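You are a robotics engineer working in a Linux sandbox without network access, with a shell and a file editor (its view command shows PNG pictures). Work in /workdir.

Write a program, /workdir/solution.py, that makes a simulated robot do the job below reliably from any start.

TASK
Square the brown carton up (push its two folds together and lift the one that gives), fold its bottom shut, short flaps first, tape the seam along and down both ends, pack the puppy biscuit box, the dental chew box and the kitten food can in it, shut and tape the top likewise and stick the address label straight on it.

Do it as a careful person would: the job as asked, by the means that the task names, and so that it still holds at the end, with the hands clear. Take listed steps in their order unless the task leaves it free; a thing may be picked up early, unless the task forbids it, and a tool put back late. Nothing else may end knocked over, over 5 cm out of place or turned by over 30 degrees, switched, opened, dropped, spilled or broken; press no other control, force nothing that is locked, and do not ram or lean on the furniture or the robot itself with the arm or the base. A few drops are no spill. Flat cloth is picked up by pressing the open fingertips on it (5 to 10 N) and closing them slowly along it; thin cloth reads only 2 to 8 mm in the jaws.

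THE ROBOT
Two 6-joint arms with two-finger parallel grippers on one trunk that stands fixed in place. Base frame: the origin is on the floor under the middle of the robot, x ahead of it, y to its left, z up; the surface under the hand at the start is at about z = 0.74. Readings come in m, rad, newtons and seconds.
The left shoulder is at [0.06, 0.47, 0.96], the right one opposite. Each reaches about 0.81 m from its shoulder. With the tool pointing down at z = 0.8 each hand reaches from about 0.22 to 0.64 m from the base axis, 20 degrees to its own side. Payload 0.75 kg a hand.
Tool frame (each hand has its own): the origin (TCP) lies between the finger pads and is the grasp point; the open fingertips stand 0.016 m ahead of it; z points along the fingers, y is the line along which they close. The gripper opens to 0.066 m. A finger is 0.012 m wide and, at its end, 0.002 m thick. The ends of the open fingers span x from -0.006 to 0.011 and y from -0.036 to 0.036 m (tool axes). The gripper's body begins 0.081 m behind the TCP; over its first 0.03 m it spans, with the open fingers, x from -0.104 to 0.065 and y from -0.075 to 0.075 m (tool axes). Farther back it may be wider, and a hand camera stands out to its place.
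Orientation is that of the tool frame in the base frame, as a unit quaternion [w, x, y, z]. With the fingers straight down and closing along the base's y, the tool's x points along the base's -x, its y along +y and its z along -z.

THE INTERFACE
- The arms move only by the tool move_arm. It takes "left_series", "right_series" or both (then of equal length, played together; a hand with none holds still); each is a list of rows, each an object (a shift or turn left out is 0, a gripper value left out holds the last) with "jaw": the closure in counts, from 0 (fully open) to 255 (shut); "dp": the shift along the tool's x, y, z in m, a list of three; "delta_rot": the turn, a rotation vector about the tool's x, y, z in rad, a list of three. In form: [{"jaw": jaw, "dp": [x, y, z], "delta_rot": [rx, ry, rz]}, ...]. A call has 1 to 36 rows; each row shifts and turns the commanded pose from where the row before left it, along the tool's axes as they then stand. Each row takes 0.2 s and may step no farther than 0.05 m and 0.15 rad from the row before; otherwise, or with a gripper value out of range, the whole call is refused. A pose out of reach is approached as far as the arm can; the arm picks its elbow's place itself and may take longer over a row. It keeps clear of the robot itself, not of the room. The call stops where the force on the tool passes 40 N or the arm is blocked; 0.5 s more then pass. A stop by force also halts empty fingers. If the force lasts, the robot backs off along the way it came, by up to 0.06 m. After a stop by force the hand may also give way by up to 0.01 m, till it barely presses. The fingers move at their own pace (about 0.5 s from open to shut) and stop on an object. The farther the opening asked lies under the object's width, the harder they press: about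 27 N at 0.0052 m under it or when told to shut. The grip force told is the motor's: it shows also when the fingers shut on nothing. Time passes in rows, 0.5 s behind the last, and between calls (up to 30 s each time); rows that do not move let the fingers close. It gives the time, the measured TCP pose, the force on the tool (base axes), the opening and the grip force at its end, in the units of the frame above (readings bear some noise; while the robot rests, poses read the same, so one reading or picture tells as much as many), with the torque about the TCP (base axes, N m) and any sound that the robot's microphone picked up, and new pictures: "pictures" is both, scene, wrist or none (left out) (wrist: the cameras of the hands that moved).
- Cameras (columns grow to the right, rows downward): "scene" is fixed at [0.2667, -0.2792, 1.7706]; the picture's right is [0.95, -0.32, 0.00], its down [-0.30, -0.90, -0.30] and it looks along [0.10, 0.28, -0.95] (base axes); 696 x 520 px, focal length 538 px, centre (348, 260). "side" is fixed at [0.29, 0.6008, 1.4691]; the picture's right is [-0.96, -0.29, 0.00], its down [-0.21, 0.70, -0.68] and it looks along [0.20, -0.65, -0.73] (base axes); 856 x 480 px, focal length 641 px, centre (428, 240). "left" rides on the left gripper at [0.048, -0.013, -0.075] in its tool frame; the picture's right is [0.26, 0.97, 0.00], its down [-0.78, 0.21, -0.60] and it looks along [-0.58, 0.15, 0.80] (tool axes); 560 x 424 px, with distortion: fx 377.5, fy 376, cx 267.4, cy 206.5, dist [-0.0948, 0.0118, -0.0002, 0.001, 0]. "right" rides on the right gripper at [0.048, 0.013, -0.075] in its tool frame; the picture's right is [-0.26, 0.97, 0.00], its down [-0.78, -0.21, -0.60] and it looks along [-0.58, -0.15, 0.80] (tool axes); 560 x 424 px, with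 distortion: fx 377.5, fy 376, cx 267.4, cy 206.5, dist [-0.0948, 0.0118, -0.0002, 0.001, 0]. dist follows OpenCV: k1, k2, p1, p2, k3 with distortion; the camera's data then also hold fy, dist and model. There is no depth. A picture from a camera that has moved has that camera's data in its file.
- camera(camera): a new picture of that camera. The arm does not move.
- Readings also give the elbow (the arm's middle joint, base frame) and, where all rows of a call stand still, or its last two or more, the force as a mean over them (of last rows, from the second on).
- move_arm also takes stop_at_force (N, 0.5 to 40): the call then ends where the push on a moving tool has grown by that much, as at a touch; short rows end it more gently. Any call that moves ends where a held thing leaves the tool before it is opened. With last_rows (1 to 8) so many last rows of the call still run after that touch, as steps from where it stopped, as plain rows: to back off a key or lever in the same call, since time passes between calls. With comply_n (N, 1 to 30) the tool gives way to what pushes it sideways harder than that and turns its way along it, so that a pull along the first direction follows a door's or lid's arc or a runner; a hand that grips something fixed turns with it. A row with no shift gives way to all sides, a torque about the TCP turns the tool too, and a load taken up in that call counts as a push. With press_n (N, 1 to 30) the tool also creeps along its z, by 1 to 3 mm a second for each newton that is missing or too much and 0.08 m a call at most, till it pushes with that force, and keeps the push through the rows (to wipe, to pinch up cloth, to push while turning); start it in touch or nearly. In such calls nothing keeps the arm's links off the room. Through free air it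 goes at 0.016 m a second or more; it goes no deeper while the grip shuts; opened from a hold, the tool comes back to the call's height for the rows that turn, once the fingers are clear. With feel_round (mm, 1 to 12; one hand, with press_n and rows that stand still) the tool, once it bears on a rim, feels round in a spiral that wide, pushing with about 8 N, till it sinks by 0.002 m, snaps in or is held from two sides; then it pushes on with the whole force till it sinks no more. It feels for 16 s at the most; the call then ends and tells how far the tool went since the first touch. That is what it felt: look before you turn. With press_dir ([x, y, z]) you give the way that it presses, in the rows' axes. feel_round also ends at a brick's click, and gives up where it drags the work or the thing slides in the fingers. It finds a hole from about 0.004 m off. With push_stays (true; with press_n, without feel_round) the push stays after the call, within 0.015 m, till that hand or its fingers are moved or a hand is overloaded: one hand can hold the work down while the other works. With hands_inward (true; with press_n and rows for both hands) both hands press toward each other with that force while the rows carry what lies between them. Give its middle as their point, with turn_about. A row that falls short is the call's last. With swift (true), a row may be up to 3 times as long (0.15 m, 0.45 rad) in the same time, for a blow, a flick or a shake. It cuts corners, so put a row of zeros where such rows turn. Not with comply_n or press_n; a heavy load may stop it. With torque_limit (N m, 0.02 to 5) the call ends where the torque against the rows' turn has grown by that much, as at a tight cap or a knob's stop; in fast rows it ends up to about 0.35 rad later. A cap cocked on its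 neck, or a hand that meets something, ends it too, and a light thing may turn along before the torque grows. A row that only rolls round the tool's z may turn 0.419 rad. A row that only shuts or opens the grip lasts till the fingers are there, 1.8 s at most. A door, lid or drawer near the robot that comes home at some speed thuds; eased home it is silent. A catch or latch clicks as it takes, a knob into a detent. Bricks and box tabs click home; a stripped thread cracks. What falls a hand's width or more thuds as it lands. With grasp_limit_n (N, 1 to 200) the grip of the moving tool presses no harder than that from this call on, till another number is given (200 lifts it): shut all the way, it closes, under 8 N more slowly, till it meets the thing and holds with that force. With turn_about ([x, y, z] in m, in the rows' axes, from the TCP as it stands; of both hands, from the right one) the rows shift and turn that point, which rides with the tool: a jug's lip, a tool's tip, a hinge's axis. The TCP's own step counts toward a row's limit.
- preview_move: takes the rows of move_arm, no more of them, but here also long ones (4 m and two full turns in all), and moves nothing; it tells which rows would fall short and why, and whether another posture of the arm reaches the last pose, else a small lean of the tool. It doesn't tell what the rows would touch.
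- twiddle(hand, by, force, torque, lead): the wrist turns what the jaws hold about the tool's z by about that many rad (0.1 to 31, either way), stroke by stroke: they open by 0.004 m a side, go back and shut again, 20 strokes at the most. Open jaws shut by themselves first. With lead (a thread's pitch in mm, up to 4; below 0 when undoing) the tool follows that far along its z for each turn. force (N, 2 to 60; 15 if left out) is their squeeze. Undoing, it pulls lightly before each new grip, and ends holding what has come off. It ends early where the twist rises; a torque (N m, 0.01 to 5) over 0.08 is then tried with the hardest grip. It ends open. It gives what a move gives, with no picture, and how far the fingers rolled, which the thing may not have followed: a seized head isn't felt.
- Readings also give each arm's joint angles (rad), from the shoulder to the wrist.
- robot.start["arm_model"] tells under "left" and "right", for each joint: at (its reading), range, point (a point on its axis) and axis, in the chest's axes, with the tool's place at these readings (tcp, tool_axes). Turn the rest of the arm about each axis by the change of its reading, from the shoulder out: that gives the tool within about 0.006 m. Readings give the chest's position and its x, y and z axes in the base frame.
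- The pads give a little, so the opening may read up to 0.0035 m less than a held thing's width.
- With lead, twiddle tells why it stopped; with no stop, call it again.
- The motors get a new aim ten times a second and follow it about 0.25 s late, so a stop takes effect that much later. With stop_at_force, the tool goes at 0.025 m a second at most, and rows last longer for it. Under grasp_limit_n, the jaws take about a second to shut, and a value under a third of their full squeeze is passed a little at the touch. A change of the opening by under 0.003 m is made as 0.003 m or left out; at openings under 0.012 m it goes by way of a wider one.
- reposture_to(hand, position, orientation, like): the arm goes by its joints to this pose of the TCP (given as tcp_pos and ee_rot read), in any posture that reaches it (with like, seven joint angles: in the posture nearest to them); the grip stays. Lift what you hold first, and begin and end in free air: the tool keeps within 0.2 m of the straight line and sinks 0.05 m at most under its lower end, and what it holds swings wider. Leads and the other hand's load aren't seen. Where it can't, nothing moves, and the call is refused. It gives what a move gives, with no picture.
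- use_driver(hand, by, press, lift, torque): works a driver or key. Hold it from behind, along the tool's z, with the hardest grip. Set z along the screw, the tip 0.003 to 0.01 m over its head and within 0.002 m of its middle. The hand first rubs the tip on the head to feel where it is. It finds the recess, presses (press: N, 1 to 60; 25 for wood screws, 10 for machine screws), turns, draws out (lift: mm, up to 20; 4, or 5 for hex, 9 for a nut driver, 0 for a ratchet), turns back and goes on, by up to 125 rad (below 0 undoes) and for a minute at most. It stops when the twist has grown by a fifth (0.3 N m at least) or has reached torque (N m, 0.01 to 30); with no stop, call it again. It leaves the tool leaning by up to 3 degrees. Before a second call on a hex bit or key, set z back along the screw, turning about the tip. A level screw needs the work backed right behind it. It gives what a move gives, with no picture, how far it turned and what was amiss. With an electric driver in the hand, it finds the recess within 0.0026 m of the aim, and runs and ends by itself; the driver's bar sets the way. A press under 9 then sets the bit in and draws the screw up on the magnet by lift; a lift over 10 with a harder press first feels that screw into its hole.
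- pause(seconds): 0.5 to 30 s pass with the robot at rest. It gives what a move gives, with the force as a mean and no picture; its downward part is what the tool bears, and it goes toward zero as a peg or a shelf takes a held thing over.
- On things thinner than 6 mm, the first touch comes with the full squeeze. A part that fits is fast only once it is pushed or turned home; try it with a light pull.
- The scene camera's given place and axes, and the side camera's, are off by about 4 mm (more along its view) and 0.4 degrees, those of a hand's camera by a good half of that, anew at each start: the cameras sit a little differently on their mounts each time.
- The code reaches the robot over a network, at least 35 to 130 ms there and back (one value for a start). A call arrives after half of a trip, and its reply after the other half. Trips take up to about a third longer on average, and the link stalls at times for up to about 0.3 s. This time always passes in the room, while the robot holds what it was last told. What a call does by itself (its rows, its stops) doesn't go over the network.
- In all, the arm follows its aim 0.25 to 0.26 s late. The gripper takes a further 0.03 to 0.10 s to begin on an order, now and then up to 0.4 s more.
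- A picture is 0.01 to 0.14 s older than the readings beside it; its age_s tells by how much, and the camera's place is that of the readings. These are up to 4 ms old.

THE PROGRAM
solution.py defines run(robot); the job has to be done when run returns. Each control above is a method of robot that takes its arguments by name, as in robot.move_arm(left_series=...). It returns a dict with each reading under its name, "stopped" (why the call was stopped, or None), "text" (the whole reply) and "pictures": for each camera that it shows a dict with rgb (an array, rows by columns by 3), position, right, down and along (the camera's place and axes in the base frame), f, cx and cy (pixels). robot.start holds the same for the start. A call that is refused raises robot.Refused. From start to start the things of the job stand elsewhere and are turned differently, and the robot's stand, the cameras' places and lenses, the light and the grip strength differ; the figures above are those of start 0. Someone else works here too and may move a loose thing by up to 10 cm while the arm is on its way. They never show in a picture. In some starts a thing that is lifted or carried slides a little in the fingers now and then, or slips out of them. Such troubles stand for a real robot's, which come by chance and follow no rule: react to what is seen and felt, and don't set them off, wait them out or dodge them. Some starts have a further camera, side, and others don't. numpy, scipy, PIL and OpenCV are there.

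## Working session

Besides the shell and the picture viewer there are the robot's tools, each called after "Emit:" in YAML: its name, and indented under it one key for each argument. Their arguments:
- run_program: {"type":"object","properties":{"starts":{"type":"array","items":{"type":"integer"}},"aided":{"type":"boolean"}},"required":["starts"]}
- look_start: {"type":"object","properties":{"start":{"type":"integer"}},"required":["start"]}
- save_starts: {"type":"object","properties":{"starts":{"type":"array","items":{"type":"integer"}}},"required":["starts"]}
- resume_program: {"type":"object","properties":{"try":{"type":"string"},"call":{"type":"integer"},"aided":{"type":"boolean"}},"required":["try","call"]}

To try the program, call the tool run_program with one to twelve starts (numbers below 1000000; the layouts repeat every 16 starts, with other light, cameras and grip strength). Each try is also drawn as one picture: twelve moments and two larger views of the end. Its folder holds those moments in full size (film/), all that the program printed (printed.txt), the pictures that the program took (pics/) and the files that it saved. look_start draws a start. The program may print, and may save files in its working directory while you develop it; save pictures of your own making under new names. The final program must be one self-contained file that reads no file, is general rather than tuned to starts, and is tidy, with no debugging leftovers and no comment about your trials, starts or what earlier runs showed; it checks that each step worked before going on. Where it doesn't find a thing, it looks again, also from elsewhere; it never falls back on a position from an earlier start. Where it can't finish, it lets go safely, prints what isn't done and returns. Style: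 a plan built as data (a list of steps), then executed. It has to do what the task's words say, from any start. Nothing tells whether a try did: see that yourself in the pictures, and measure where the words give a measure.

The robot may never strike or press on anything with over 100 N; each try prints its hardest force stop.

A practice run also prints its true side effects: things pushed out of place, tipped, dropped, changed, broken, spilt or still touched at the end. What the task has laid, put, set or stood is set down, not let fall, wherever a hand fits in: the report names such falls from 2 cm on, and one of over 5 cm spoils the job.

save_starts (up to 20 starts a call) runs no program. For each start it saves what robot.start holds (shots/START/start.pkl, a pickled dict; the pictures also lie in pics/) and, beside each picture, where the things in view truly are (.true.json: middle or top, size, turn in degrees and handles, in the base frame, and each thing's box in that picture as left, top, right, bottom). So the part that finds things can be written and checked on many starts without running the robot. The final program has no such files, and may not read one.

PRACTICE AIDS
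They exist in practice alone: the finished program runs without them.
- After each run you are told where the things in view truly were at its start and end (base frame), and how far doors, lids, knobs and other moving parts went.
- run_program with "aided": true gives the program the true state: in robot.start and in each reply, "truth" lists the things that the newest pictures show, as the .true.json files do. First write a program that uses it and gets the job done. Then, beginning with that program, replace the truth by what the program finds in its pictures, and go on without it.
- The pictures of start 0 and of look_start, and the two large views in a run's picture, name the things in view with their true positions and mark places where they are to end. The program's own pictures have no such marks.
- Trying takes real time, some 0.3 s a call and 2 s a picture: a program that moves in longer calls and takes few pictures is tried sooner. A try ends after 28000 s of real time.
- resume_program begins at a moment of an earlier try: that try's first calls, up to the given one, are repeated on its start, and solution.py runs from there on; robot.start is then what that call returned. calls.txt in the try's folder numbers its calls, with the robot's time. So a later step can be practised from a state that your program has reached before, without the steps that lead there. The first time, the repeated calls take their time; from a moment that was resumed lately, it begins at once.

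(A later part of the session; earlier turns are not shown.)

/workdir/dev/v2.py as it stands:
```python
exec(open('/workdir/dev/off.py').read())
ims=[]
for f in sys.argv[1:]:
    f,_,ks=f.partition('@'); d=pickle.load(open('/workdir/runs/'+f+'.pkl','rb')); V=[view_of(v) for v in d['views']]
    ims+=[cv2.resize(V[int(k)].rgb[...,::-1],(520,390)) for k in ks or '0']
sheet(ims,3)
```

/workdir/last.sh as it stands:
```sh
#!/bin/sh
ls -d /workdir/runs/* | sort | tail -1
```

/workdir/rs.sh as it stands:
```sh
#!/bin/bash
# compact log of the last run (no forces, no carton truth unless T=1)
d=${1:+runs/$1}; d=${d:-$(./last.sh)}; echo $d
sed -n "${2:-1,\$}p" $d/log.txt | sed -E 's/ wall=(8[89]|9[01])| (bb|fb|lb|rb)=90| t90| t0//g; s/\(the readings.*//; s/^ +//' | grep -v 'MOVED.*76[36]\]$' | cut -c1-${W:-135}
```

```bash
cd /workdir && ./rs.sh 132_start32 80,192 | cut -c1-170
```

```text
runs/132_start32
.[127] r[445,-536,748] m[0,0,-1] F[-2,1,3] w22 C[336,-227,876] y-25 bb=50 fb=52 lb=88 rb=88  
.[128] r[445,-536,758] m[1,-1,1] F[2,-2,-7] w22 C[336,-227,876] y-25 bb=50 fb=52 lb=88 rb=88  
.[129] r[445,-536,788] m[1,0,3] F[2,0,-7] w22 C[336,-227,876] y-25 bb=50 fb=52 lb=88 rb=88  
g[130] goal[229,-321,-81] m[2,1,3] true[388,-248,-92] off[0,1,1] p0 F[0,0,-6] w22 lm[-1,1,7] 
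plan showing_the_gun 0.0 
grip[137] [44,3,13] 48.7 sw1.3 q0.56 err handle[-4,-3,4] centre[-5,-1,2]
plan holding_shut 0.0 
g[139] goal[128,22,263] m[0,3,1] true[115,13,75] off[0,0,0] p0 F[-1,-2,-6] w22 lm[-1,-1,-2] 
g[140] goal[128,22,263] m[0,3,2] true[114,15,76] off[0,0,0] p0 F[-1,-2,-5] w22 lm[-1,2,-2] 
see[142] brown carton q0.79/1 [375,-149] [-25,90,90,90,90,90] err[0,0,1] -0.4 | C[336,-227,876] y-25 
plan taping 0.0 
g[144] goal[151,-1,-45] m[3,0,-4] true[159,-3,-55] off[0,0,0] p0 F[0,1,-4] w22 lm[0,1,-2] 
g[145] goal[139,-1,-10] m[-10,5,1] true[141,4,-18] off[-2,0,2] p6 F[-1,-4,-7] w22 lm[-1,0,-2] rip
g[146] goal[110,-1,22] m[-1,1,4] true[114,2,23] off[-2,0,2] p0 F[2,4,-2] w22 lm[-2,0,-2] 
g[147] goal[87,-1,13] m[1,-2,1] true[89,-2,10] off[-1,0,0] p8 F[2,1,5] w22 lm[0,1,-2] snap, rip, rip
g[148] goal[54,0,13] m[0,-2,1] true[55,-3,10] off[-2,1,1] p8 F[2,2,4] w22 lm[0,1,-2] rip
g[149] goal[21,0,13] m[0,-1,1] true[25,-1,11] off[-2,3,1] p8 F[2,3,4] w22 lm[-1,0,-1] rip
g[150] goal[-13,0,13] m[0,-1,1] true[-8,-1,11] off[-3,3,1] p8 F[1,3,4] w22 lm[-1,0,-1] rip
g[151] goal[-11,-4,13] m[-3,2,1] true[-10,0,10] off[-3,4,1] p8 F[1,-2,6] w22 lm[1,2,-4] 
g[153] goal[-11,0,13] m[-2,1,1] true[-9,0,11] off[-3,4,1] p8 F[0,-1,5] w22 lm[-4,-4,2] 
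g[154] goal[-51,-1,13] m[4,0,0] true[-40,-2,11] off[-3,4,1] p8 F[2,-1,6] w22 lm[-4,-2,1] rip
g[155] goal[-91,-2,12] m[-5,2,-6] true[-78,0,10] off[-6,4,0] p8 F[2,-2,-1] w23 lm[-4,-2,1] rip
g[157] goal[-144,-2,-14] m[-5,3,-8] true[-147,4,-18] off[-2,2,-6] p0 F[2,-2,-4] w22 lm[-3,-1,0] rip
g[158] goal[-134,-3,-14] m[7,-2,3] true[-131,-5,-17] off[1,0,0] p8 F[-10,3,-5] w23 lm[-3,-1,0] rip
g[160] goal[-239,-5,35] m[-2,2,1] true[-245,-3,32] off[1,0,0] p0 F[2,-4,-7] w23 lm[-1,-1,4] rip,snap
plan laying_the_gun_down 0.0 swivel:5
.[164] r[620,-546,796] m[-1,2,-3] F[1,-1,-2] w22 C[334,-219,876] y-25  
.[165] r[433,-537,760] m[-1,-1,0] F[-2,0,0] w22 C[334,-219,876] y-25  
.[166] r[433,-537,748] m[-2,0,0] F[-3,0,5] w22 C[334,-219,876] y-25  
.[167] r[433,-537,748] m[-2,0,-1] F[-2,1,0] w46 C[334,-219,876] y-25  
.[168] r[433,-537,878] m[-2,-2,2] F[-1,0,-1] w66 C[334,-219,876] y-25  
see[169] tape gun q0.77/1 [367,-548] 8 err[-3,0] -0.8 z0.769
see[174] brown carton q0.66/1 [372,-142] [-26,90,90,90,90,90] err[-1,0,1] -0.7 | C[334,-219,876] y-25 
CHECK FAILED
plan taking_the_gun 0.0 
see[176] tape gun q0.78/1 [367,-548] 8 err[-3,0] -0.8 z0.769
.[177] r[433,-539,788] m[-2,-1,1] F[1,-1,2] w46 C[334,-219,876] y-25  
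.[178] r[433,-539,748] m[-2,2,-2] F[-2,0,2] w46 C[334,-219,876] y-25  
.[179] r[433,-539,748] m[-1,3,-3] F[-4,0,3] w22 C[334,-219,876] y-25  
.[180] r[433,-539,758] m[0,3,-3] F[2,-1,-8] w22 C[334,-219,876] y-25  
.[181] r[433,-539,788] m[1,1,1] F[2,-1,-7] w22 C[334,-219,876] y-25  
g[182] goal[225,-335,-81] m[1,5,3] true[382,-259,-87] off[1,1,0] p0 F[0,0,-6] w22 lm[1,2,0] 
plan showing_the_gun 0.0 
grip[189] [45,4,11] 47.6 sw1.3 q0.56 err handle[-6,-3,4] centre[-7,-1,3]
plan holding_shut 0.0 
g[191] goal[128,21,263] m[0,2,2] true[113,6,77] off[0,0,0] p0 F[-1,-2,-4] w22 lm[-1,-1,1] 
g[192] goal[128,24,263] m[0,3,2] true[113,9,77] off[0,0,0] p0 F[-2,-2,-6] w22 lm[-3,1,-2] 
see[194] brown carton q0.66/1 [372,-146] [-26,90,90,90,90,90] err[1,-1,1] -0.7 | C[333,-222,876] y-25 ft=3 
plan taping 0.0 
g[196] goal[152,-3,-45] m[0,-1,-2] true[157,-4,-53] off[0,0,0] p0 F[1,1,-2] w22 lm[-3,1,-2] 
g[197] goal[140,-3,-10] m[-10,4,0] true[140,1,-18] off[0,0,1] p6 F[-1,-5,-6] w22 lm[-2,1,-2] rip
g[198] goal[111,-2,22] m[1,1,4] true[116,1,22] off[0,0,1] p0 F[2,4,-3] w22 lm[-2,1,-2] 
g[199] goal[88,-2,12] m[2,-3,1] true[93,-5,10] off[0,0,-2] p8 F[2,2,5] w22 lm[-2,1,-1] snap, rip, rip
g[200] goal[55,-2,12] m[1,-2,1] true[60,-5,10] off[-2,2,1] p8 F[2,3,4] w22 lm[-2,1,-1] rip
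g[201] goal[22,-1,12] m[-1,-1,1] true[26,-1,11] off[-3,4,1] p8 F[1,3,4] w22 lm[-2,1,-2] rip
g[202] goal[-12,-1,12] m[-1,0,1] true[-8,-1,10] off[-2,4,1] p8 F[1,2,3] w22 lm[-2,1,-2] rip
g[203] goal[-11,-5,12] m[-4,2,0] true[-8,-1,10] off[-1,4,1] p8 F[1,1,5] w22 lm[-1,2,-5] 
g[205] goal[-11,0,12] m[-3,2,0] true[-9,2,10] off[-1,4,1] p8 F[-1,-1,4] w22 lm[-4,-2,1] 
g[206] goal[-50,-2,12] m[5,2,0] true[-38,-1,11] off[-1,4,1] p8 F[2,-2,7] w22 lm[-4,-2,1] rip, rip
g[207] goal[-90,-3,12] m[-4,2,-4] true[-81,-2,11] off[-5,3,0] p8 F[3,-2,0] w22 lm[-4,-2,1] rip
g[209] goal[-144,-4,-14] m[-4,2,-5] true[-146,-1,-13] off[-2,2,-4] p0 F[4,-2,-3] w22 lm[-4,-1,1] rip
g[210] goal[-132,-2,-14] m[3,-2,5] true[-130,-4,-10] off[0,0,0] p8 F[-11,2,-5] w22 lm[-4,-1,1] rip
g[212] goal[-239,-7,35] m[-4,1,0] true[-245,-8,32] off[0,0,0] p0 F[3,-3,-6] w23 lm[-3,-2,3] rip,snap
plan laying_the_gun_down 0.0 swivel:5
.[216] r[621,-547,802] m[-2,2,0] F[1,0,-2] w22 C[330,-215,876] y-26  
.[217] r[435,-537,760] m[-2,0,2] F[-2,1,0] w22 C[330,-215,876] y-26  
.[218] r[435,-537,748] m[-4,1,-1] F[-2,0,-1] w22 C[330,-215,876] y-26  
.[219] r[435,-537,748] m[-3,1,0] F[-1,0,1] w46 C[330,-215,876] y-26  
.[220] r[435,-537,878] m[-3,1,3] F[0,0,-2] w66 C[330,-215,876] y-26  
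see[221] tape gun q0.78/1 [366,-548] 8 err[-3,-1] -0.6 z0.769
see[226] brown carton q0.66/1 [369,-138] [-27,90,90,90,90,90] err[0,0,1] -0.6 | C[330,-215,876] y-26 
CHECK FAILED
plan taking_the_gun 0.0 
see[228] tape gun q0.77/1 [366,-548] 8 err[-3,-1] -0.6 z0.769
.[229] r[432,-538,788] m[-2,0,1] F[1,-1,1] w46 C[330,-215,876] y-26  
.[230] r[432,-538,748] m[-1,0,0] F[-3,0,2] w46 C[330,-215,876] y-26  
.[231] r[432,-538,748] m[0,0,-1] F[-4,1,3] w22 C[330,-215,876] y-26  
.[232] r[432,-538,758] m[1,2,0] F[2,0,-8] w22 C[330,-215,876] y-26  
.[233] r[432,-538,788] m[2,2,3] F[2,-2,-7] w22 C[330,-215,876] y-26  
g[234] goal[233,-333,-81] m[2,4,4] true[390,-254,-92] off[1,1,-1] p0 F[0,0,-5] w22 lm[-3,1,1] 
plan showing_the_gun 0.0 
grip[241] [44,4,13] 48.8 sw0.5 q0.50 err handle[-6,-2,4] centre[-6,-1,3]
plan holding_shut 0.0 
g[243] goal[128,22,263] m[-2,3,3] true[115,14,77] off[0,0,0] p0 F[-2,-3,-6] w22 lm[-2,-2,0] 
g[244] goal[128,25,263] m[-1,4,3] true[112,17,77] off[0,0,0] p0 F[-2,-3,-6] w22 lm[-4,2,-2] 
see[246] brown carton q0.66/1 [369,-142] [-26,90,90,90,90,90] err[1,-1,1] -0.4 | C[329,-218,876] y-26 ft=3 
plan taping 0.0 
g[248] goal[151,-2,-45] m[-2,1,0] true[154,-1,-52] off[0,0,0] p0 F[0,1,-2] w22 lm[-4,2,-2] 
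g[249] goal[139,-2,-10] m[-10,3,2] true[139,3,-16] off[1,-1,0] p6 F[-1,-4,-7] w22 lm[-3,2,-1] rip
g[250] goal[111,-2,22] m[1,1,5] true[115,1,23] off[1,-1,0] p0 F[3,5,-2] w22 lm[-3,2,-1] 
g[251] goal[88,-1,12] m[2,-4,2] true[92,-4,11] off[1,-1,-3] p8 F[3,3,6] w22 lm[-3,2,-1] snap, rip, rip
g[252] goal[55,-1,12] m[-1,-2,2] true[55,-3,10] off[-1,2,2] p8 F[2,4,3] w22 lm[-3,2,-1] rip
g[253] goal[21,-1,12] m[0,0,1] true[24,0,10] off[0,3,2] p8 F[2,4,3] w22 lm[-3,2,-1] rip
g[254] goal[-12,-1,12] m[1,0,2] true[-10,-1,10] off[0,3,1] p8 F[1,2,4] w22 lm[-3,2,-1] rip
g[255] goal[-9,-2,12] m[-4,0,1] true[-10,0,10] off[-1,3,2] p8 F[1,-1,-1] w22 lm[0,2,-3] 
g[257] goal[-9,2,12] m[-5,-1,1] true[-10,2,10] off[-1,3,2] p8 F[1,-1,0] w22 lm[-7,-2,1] 
g[258] goal[-49,0,12] m[5,1,0] true[-36,1,10] off[-1,3,2] p8 F[2,-1,6] w22 lm[-6,-1,1] rip, rip
g[259] goal[-88,-1,12] m[-3,1,-2] true[-83,-1,10] off[-4,3,0] p8 F[3,-3,1] w22 lm[-6,-1,1] rip
g[261] goal[-142,-2,-14] m[-4,0,0] true[-145,0,-10] off[-2,2,-2] p0 F[4,-2,-3] w22 lm[-6,-1,1] rip
g[262] goal[-129,0,-14] m[2,0,5] true[-129,-4,-14] off[1,2,-2] p8 F[-10,3,-5] w22 lm[-6,-1,1] rip
g[264] goal[-237,-6,35] m[-2,4,1] true[-247,-1,32] off[1,2,-2] p0 F[2,-5,-6] w23 lm[-4,-1,3] rip,snap
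plan laying_the_gun_down 0.0 swivel:5
.[268] r[620,-544,796] m[-3,1,-1] F[1,0,-2] w22 C[323,-212,876] y-27  
.[269] r[434,-537,760] m[-2,-1,1] F[-1,0,1] w22 C[323,-212,876] y-27  
.[270] r[434,-537,748] m[-3,0,-1] F[-3,1,5] w22 C[323,-212,876] y-27  
.[271] r[434,-537,748] m[-3,0,-1] F[-2,0,0] w46 C[323,-212,876] y-27  
.[272] r[434,-537,878] m[-1,-2,2] F[-1,0,-2] w66 C[323,-212,876] y-27  
see[273] tape gun q0.76/1 [367,-548] 8 err[-3,-1] -0.7 z0.769
see[278] brown carton q0.66/1 [363,-135] [-28,90,90,90,90,90] err[-1,1,1] -0.5 | C[323,-212,876] y-27 
CHECK FAILED
NOT DONE tape the bottom
END [278] t=772.8
```

```bash
cd /workdir && python3 dev/v2.py 132_start32/look174@0123 132_start32/look278@01; grep -c snap runs/13[0-2]*/log.txt | head -30; grep -h -B1 -A0 "snap, rip" runs/1[23]*/log.txt | cut -c1-150 | head -30; grep -h "grip\[" runs/132*/log.txt | cut -c1-100
```

```text
runs/130_start1/log.txt:1
runs/130_start10/log.txt:2
runs/130_start13/log.txt:2
runs/130_start14/log.txt:0
runs/130_start15/log.txt:2
runs/130_start19/log.txt:1
runs/130_start20/log.txt:1
runs/130_start22/log.txt:1
runs/130_start28/log.txt:1
runs/130_start5/log.txt:2
runs/130_start7/log.txt:0
runs/130_start9/log.txt:1
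runs/131_start14/log.txt:0
runs/132_start1/log.txt:3
runs/132_start14/log.txt:2
runs/132_start19/log.txt:2
runs/132_start20/log.txt:2
runs/132_start22/log.txt:3
runs/132_start28/log.txt:2
runs/132_start32/log.txt:6
runs/132_start34/log.txt:0
runs/132_start40/log.txt:1
runs/132_start43/log.txt:0
runs/132_start7/log.txt:2
runs/132_start9/log.txt:2
try 0.04 62 29
   g[462] goal[-106,1,-49] m[-17,7,-2] true[-132,3,-70] off[-5,5,-3] F[-6,2,-5] w23 lm[3,5,-3] snap, rip
--
   g[452] goal[-138,2,-23] m[17,-4,6] true[-135,-17,-44] off[0,3,-1] p12 F[-8,1,-4] w25 lm[2,5,-3] rip
   g[453] goal[-138,2,-38] m[19,-7,7] true[-135,-21,-58] off[0,3,-1] p12 F[-9,3,-5] w25 lm[2,5,-3] snap, rip
--
   g[460] goal[147,2,-55] m[3,0,6] true[147,-1,-52] off[-1,0,1] p0 F[6,4,-4] w22 lm[0,2,1] 
   g[461] goal[135,2,-55] m[-5,1,5] true[138,0,-58] off[-1,0,1] p6 F[10,4,-4] w23 lm[0,2,1] rip, snap, rip
   g[462] goal[135,2,-55] m[-6,1,4] true[139,0,-58] off[-1,0,1] p6 F[9,3,-3] w23 lm[0,2,1] 
   g[463] goal[135,2,-32] m[-7,3,5] true[137,3,-35] off[-1,0,1] p6 F[4,1,-6] w23 lm[0,2,1] snap, rip
--
   g[528] goal[147,3,-55] m[2,3,5] true[146,3,-53] off[-2,-1,0] p0 F[6,5,-4] w22 lm[0,3,1] 
   g[529] goal[135,3,-55] m[-6,1,5] true[136,1,-56] off[-2,-1,0] p6 F[10,3,-4] w23 lm[0,3,1] rip, snap, rip
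   g[530] goal[135,3,-55] m[-6,1,5] true[137,2,-57] off[-2,-1,0] p6 F[9,2,-4] w22 lm[0,3,1] 
   g[531] goal[135,3,-32] m[-8,4,5] true[136,4,-35] off[-2,-1,0] p6 F[5,1,-7] w23 lm[0,3,1] snap, rip
--
   g[564] goal[138,-7,-55] m[2,1,1] true[144,2,-54] off[0,1,2] p0 F[-3,-4,-5] w22 lm[-1,2,-4] 
   g[565] goal[126,-7,-55] m[-2,-1,2] true[137,2,-57] off[0,1,2] p6 F[11,3,-4] w22 lm[-1,2,-4] rip, snap, rip
   g[566] goal[126,-7,-55] m[-3,0,2] true[136,0,-56] off[0,1,2] p6 F[9,3,-3] w22 lm[-1,2,-4] 
   g[567] goal[126,-7,-32] m[-4,3,4] true[135,3,-32] off[0,1,2] p6 F[6,0,-8] w22 lm[-1,2,-4] snap, rip
--
   g[242] goal[-18,-6,12] m[-1,-3,13] true[-14,-10,10] off[-1,2,14] p7 F[2,3,2] w22 lm[-3,-1,-3] 
   g[243] goal[-19,-11,12] m[1,5,13] true[-14,-10,10] off[0,4,13] p7 F[0,-2,5] w22 lm[-1,-2,0] snap, rip
--
   g[223] goal[73,1,27] m[-3,-2,3] true[73,0,20] off[-2,-3,-2] p0 F[3,3,-2] w22 lm[0,0,-3] 
   g[224] goal[73,1,12] m[2,4,8] true[77,2,10] off[0,-2,-4] p4 F[0,2,9] w22 lm[0,0,-3] snap, rip
--
   g[442] goal[-134,4,-14] m[4,-1,3] true[-132,6,-29] off[-1,3,0] p8 F[-8,3,-6] w23 lm[-4,0,-2] rip
   g[444] goal[-240,5,95] m[-2,3,5] true[-253,14,95] off[-1,3,0] p0 F[1,1,-6] w22 lm[-1,-2,-2] rip, snap, rip, snap
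--
  grip[151] [55,2,21] 50.6 sw0.8 q0.56 err handle[5,6,-2] centre[3,7,-3]
  grip[438] [58,1,22] 49.8 sw-0.2 q0.52 err handle[4,7,-1] centre[4,7,-2]
  grip[146] [56,2,17] 40.7 sw1.2 q0.56 err handle[-2,-2,3] centre[-3,-1,2]
  grip[431] [57,4,16] 40.0 sw1.2 q0.25 err handle[-2,-1,5] centre[-5,0,4]
  grip[138] [43,-3,11] 38.3 sw1.9 q0.57 err handle[-8,-8,5] centre[-9,-9,4]
  grip[429] [45,5,14] 37.3 sw1.7 q0.21 err handle[-11,-2,6] centre[-13,-3,6]
  grip[476] [47,5,14] 38.7 sw0.8 q0.58 err handle[-12,0,8] centre[-13,-2,7]
  grip[145] [53,3,17] 40.4 sw-0.5 q0.56 err handle[-2,-3,2] centre[-2,-3,2]
  grip[475] [52,3,17] 43.5 sw0.6 q0.55 err handle[-1,-3,1] centre[-2,-2,1]
  grip[139] [57,5,20] 44.2 sw0.8 q0.59 err handle[3,8,4] centre[1,9,4]
  grip[403] [63,4,22] 44.2 sw0.6 q0.61 err handle[4,9,7] centre[2,10,5]
  grip[145] [62,1,20] 41.7 sw1.3 q0.62 err handle[1,-7,-1] centre[-2,-6,-2]
  grip[484] [60,3,22] 41.7 sw-0.0 q0.60 err handle[-3,-2,-3] centre[-5,-2,-4]
  grip[137] [44,3,13] 48.7 sw1.3 q0.56 err handle[-4,-3,4] centre[-5,-1,2]
  grip[189] [45,4,11] 47.6 sw1.3 q0.56 err handle[-6,-3,4] centre[-7,-1,3]
  grip[241] [44,4,13] 48.8 sw0.5 q0.50 err handle[-6,-2,4] centre[-6,-1,3]
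  grip[146] [52,3,21] 43.2 sw0.6 q0.50 err handle[-3,-1,1] centre[-3,-1,0]
  grip[138] [51,2,14] 48.8 sw-0.3 q0.49 err handle[6,1,-3] centre[5,0,-3]
  grip[176] [49,1,13] 48.6 sw0.0 q0.51 err handle[9,0,-5] centre[7,-1,-6]
  grip[215] [45,0,16] 50.8 sw0.3 q0.51 err handle[9,-2,-4] centre[7,-2,-4]
  grip[137] [64,3,18] 41.5 sw0.6 q0.52 err handle[-7,1,8] centre[-8,3,7]
  grip[415] [65,2,19] 42.6 sw-0.2 q0.52 err handle[-8,2,9] centre[-8,2,8]
  grip[137] [51,5,17] 40.0 sw1.2 q0.61 err handle[0,2,7] centre[-1,3,6]
  grip[449] [50,5,17] 48.3 sw0.2 q0.53 err handle[1,2,5] centre[0,1,4]
```

View /workdir/v/m.png

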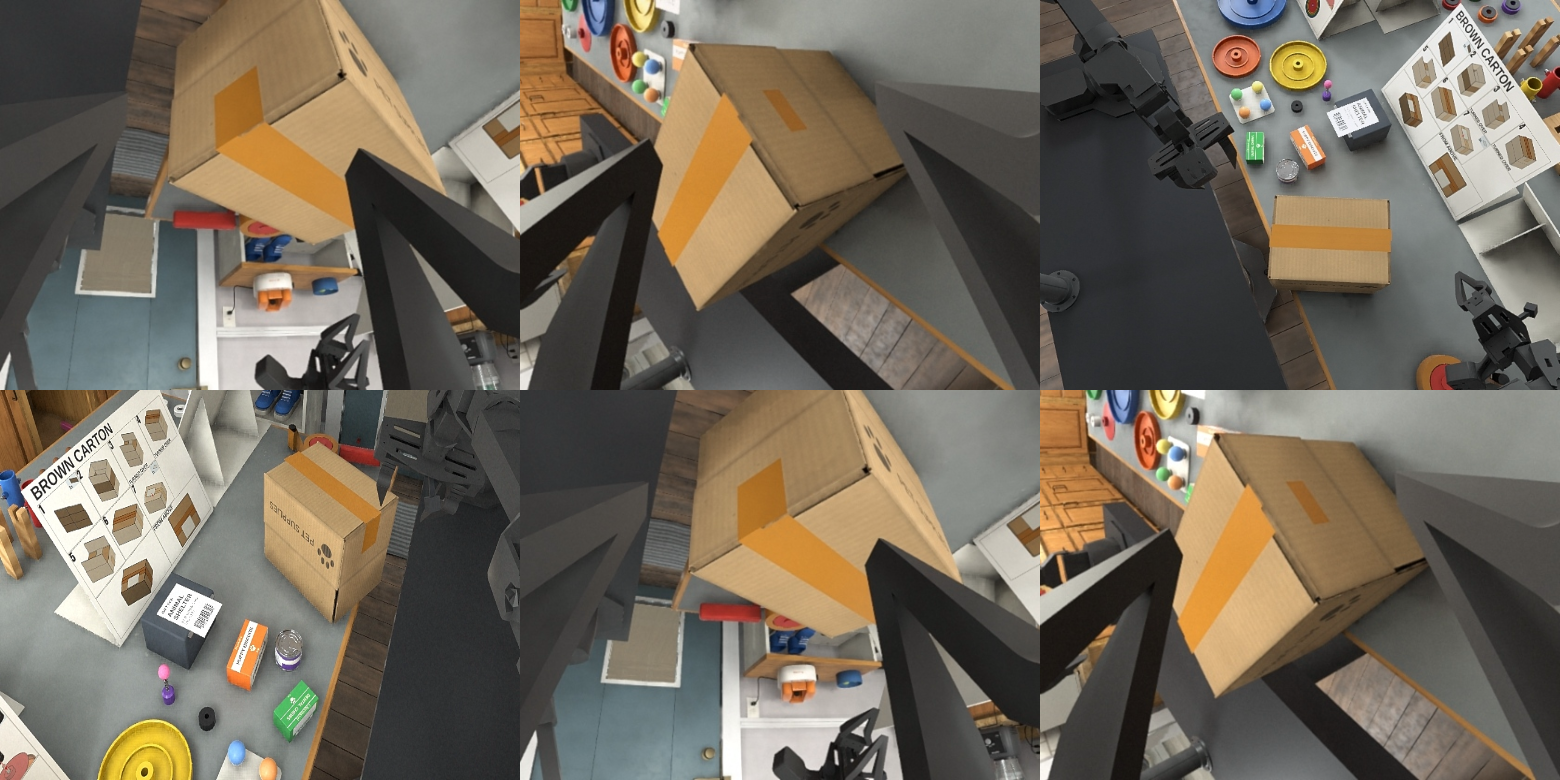

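```bash
cd /workdir && for f in runs/13[02]_*/log.txt; do grep -h -A2 -E "g\[[0-9]+\] goal\[1[3-6][0-9],-?[0-9]+,-45\]" $f | grep -v "^--" | awk -v f=$f 'NR%3==2{print substr(f,6,11),$2,$3,$4,$5,$7,$10,$11,$12}'; done | cut -c1-150; sed -n '/^def lay_out/,/^class Robot/p' src/b_arm.py; sed -n '/^class Arm/,/^def route/p' src/b_arm.py
```

```text
130_start1/ goal[137,5,-10] m[-9,4,1] true[140,5,-14] off[-2,0,0] F[-1,-4,-7]   
130_start1/ goal[149,6,-45] m[3,0,-2] true[159,2,-51] off[-1,1,-3] F[-4,-4,-5]   
130_start1/ goal[137,6,-10] m[-21,7,-3] true[141,10,-26] off[-1,-1,-6] F[1,-3,-6] rip  
130_start10 goal[138,-2,-11] m[-4,1,5] true[140,4,-12] off[-2,0,2] F[4,-1,-7] rip, rip 
130_start10 goal[137,0,-10] m[-5,3,3] true[138,6,-15] off[-2,0,2] F[4,1,-7] rip, rip 
130_start13 goal[137,-4,-10] m[-6,2,1] true[143,3,-14] off[0,1,1] F[3,-2,-6] rip, rip 
130_start15 goal[135,8,-10] m[-7,5,6] true[139,9,-10] off[0,0,1] F[4,0,-6] rip, rip 
130_start15 goal[136,7,-10] m[-8,6,10] true[138,8,-4] off[0,-1,1] F[4,0,-6] rip, rip 
130_start19 goal[136,-10,-10] m[-3,0,2] true[142,5,-9] off[-1,1,3] F[0,-3,-7] rip, rip 
130_start20 goal[138,0,-10] m[-1,1,4] true[139,3,-11] off[0,1,0] F[0,-4,-5] rip, rip 
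130_start22 goal[143,5,-11] m[-5,2,6] true[140,2,-14] off[1,0,1] F[4,-2,-6] rip, rip 
130_start28 goal[135,-1,-10] m[-7,3,10] true[135,10,-1] off[-1,0,0] F[3,-1,-4] rip  
130_start5/ goal[138,7,-10] m[-6,2,0] true[140,4,-13] off[-1,1,1] F[-1,-5,-7] rip, rip 
130_start5/ goal[139,6,-10] m[-7,4,5] true[137,3,-11] off[-1,1,1] F[4,0,-7]   
130_start5/ goal[111,6,23] m[-2,3,6] true[115,7,26] off[-2,3,2] F[4,3,-4]   
130_start9/ goal[140,4,-10] m[-4,1,2] true[141,3,-16] off[-1,0,2] F[3,-1,-7] rip, rip 
132_start1/ goal[135,13,-10] m[-10,4,-3] true[141,11,-17] off[-2,2,-3] F[-2,-5,-8]   
132_start1/ goal[106,11,22] m[-2,3,0] true[112,6,23] off[-3,3,-5] F[2,4,-2]   
132_start1/ goal[145,9,-45] m[2,-1,2] true[150,3,-43] off[0,2,3] F[0,0,-2] rip, snap 
132_start14 goal[138,-2,-11] m[-4,2,7] true[141,0,-9] off[1,2,-1] F[5,0,-7] rip, rip 
132_start14 goal[133,1,-10] m[-7,5,5] true[137,8,-12] off[1,2,-2] F[4,1,-7] rip  
132_start19 goal[133,-8,-10] m[-5,1,5] true[140,10,-10] off[-3,1,1] F[5,0,-6] rip, rip 
132_start19 goal[131,-5,-10] m[-13,3,4] true[135,15,-12] off[-4,0,3] F[4,0,-6]   
132_start19 goal[143,-5,-45] m[-1,1,2] true[159,18,-50] off[-7,1,3] F[-4,-3,-5]   
132_start19 goal[133,-5,-10] m[-21,2,6] true[136,20,-14] off[-5,1,3] F[5,1,-7]   
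132_start19 goal[133,-6,-10] m[-11,1,5] true[136,13,-13] off[-3,0,2] F[4,1,-8] rip, rip 
132_start20 goal[137,-2,-11] m[-3,2,0] true[139,7,-16] off[-1,1,1] F[0,-5,-6] rip, rip 
132_start20 goal[137,-1,-10] m[-5,3,6] true[138,8,-7] off[0,0,1] F[4,0,-6] rip, rip 
132_start22 goal[142,5,-10] m[-7,3,8] true[143,3,-10] off[1,2,0] F[2,-2,-7] rip  
132_start22 goal[137,8,-10] m[-7,3,6] true[136,5,-14] off[2,0,-1] F[4,1,-7] rip  
132_start28 goal[136,-6,-11] m[-4,1,4] true[142,3,-8] off[-1,1,1] F[6,1,-5] rip, rip 
132_start28 goal[132,-4,-10] m[-10,5,11] true[132,10,1] off[-1,2,1] F[3,0,-3] rip, rip 
132_start32 goal[139,-1,-10] m[-10,5,1] true[141,4,-18] off[-2,0,2] F[-1,-4,-7] rip  
132_start32 goal[140,-3,-10] m[-10,4,0] true[140,1,-18] off[0,0,1] F[-1,-5,-6] rip  
132_start32 goal[139,-2,-10] m[-10,3,2] true[139,3,-16] off[1,-1,0] F[-1,-4,-7] rip  
132_start40 goal[139,2,-10] m[-5,2,5] true[141,5,-8] off[0,1,1] F[2,-2,-6] rip, rip 
132_start7/ goal[137,-2,-10] m[-7,3,6] true[145,4,-15] off[-1,1,2] F[5,1,-6]   
132_start7/ goal[109,-2,22] m[1,0,6] true[129,3,24] off[-1,2,3] F[4,3,-3]   
132_start7/ goal[104,0,22] m[1,2,5] true[122,5,19] off[-1,4,3] F[3,4,-3]   
132_start9/ goal[139,6,-10] m[-7,3,3] true[144,6,-17] off[1,-1,0] F[0,-3,-7] rip, rip 
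132_start9/ goal[139,7,-10] m[-8,4,7] true[136,10,-12] off[0,-1,2] F[5,0,-7] rip, rip 
def lay_out(stations, left=(), right=(), push=None, jaws=None, speed=0.025, turn=0.1, dwell=0):
    """Add a leg to the hands' stations, one for each row.

    The hands go together through their poses, at a speed and a turn per row, and then rest for some rows.
    push gives a hand the force (N) that it is to exert from now on, jaws its opening (m).
    """
    paths = {hand: path_from(stations[hand][-1][0], poses) for hand, poses in zip(HANDS, (left, right))}
    count = max(2, *map(len, paths.values())) + dwell
    paths = {hand: path + path[-1:] * (count - len(path)) for hand, path in paths.items()}
    pushes = {hand: (way[-1][1], np.asarray((push or {}).get(hand, way[-1][1]), float))
              for hand, way in stations.items()}
    openings = {hand: (jaws or {}).get(hand, way[-1][2]) for hand, way in stations.items()}
    for k in range(count - 1):
        rows = max(max(d / speed, a / turn) for d, a in [gap(path[k], path[k + 1]) for path in paths.values()])
        if k == 0:
            rows = max(rows, *(np.linalg.norm(b - a) / 3 for a, b in pushes.values()))
        rows = max(1, math.ceil(rows - 1e-4))
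        for s, (hand, (a, b)) in itertools.product(np.arange(1, rows + 1) / rows, pushes.items()):
            stations[hand].append((between(paths[hand][k], paths[hand][k + 1], s), b if k else a + s * (b - a),
                                   openings[hand]))


class Robot:
class Arm:
    """One soft arm. It leads each wanted pose by the sag and the friction of its joints, and by the wanted push."""

    def __init__(self, hand, reading):
        self.hand, self.opening, self.load, self.anchored = hand, OPEN, Load(), False
        self.zero, self.flex, self.play, self.way = np.zeros((4, 6))
        self.read(reading)
        self.sent = self.read_pose
        self.stay()

    def read(self, reading):
        h = self.hand
        w, x, y, z = reading[h + "_ee_rot"]
        self.read_pose = pose(reading[h + "_tcp_pos"], Rotation.from_quat([x, y, z, w]).as_matrix())
        self.joints = np.array(reading[h + "_joint angles"])[[0, 1, 3, 4, 5, 6]] * MIRROR[h]
        self.width = reading[h + "_width"]

    def weight_lag(self, q):
        T, points, torque = levers(self.hand, q)
        lag = sum(sag * torque(point, Z) for sag, point in zip(SAG, points))
        return lag + torque(apply(T, self.load.centre), 9.81 * self.load.mass * Z) / STIFFNESS

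    def error(self, lag):
        """How far the joints truly stand from their readings."""
        return self.zero - self.flex * lag - self.play * np.tanh(lag / 0.0005)

    @property
    def true_joints(self):
        return self.joints + self.error(self.weight_lag(self.joints))

    @property
    def pose(self):
        return forward(self.hand, self.true_joints)[0]

    @property
    def miss(self):
        """How far the point that touches stands from its goal."""
        return apply(self.pose, self.load.touch) - apply(self.goal, self.load.touch)

    def stay(self):
        """Want the pose that the arm has now."""
        self.q, self.goal, self.push, self.offset = self.true_joints, self.pose, np.zeros(3), np.zeros(3)

    def feel(self, steering=0.7):
        """From now on allow for where the surface truly is along the push, and steer against the miss across it."""
        way = self.push / max(np.linalg.norm(self.push), 1e-9)
        steered = self.offset - steering * self.miss
        self.offset = np.clip(steered + way * (way @ (self.miss - steered)), -0.015, 0.015)

    def skin(self, q):
        return np.vstack([*arm_skin(self.hand, q, self.opening), apply(forward(self.hand, q)[0], self.load.skin)])

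    def parts(self, q):
        return arm_parts(self.hand, q, self.opening) + placed(forward(self.hand, q)[0], self.load.parts)

    def lead(self, q, way, push):
        """The pose to command so that the joints come to q and the hand pushes as wanted."""
        lag = self.weight_lag(q)
        friction = way * (FRICTION + FRICTION_PER_LOAD * np.abs(lag))
        return forward(self.hand, q - self.error(lag) + lag + friction + give(self.hand, q, self.load, push))[0]

    def follow(self, stations):
        """The commanded poses and openings along a list of (pose, push, opening), and the state that they end in."""
        commands, q, way = [], self.q, self.way
        for T, push, opening in stations:
            last, wanted = q, shifted(T, self.offset)
            if max(gap(forward(self.hand, q)[0], wanted)) > 1e-6:
                q = posture(self.hand, wanted)
            if np.abs(q - last).max() > 1.5:
                raise Failure(f"the {self.hand} wrist would have to swing round")
            way = np.clip(way + (q - last) / 0.002, -1, 1)
            commands.append((self.lead(q, way, push), opening))
        return commands, (T, q, way, push)


def route(arm, goal, obstacles, margin=0.03):
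```

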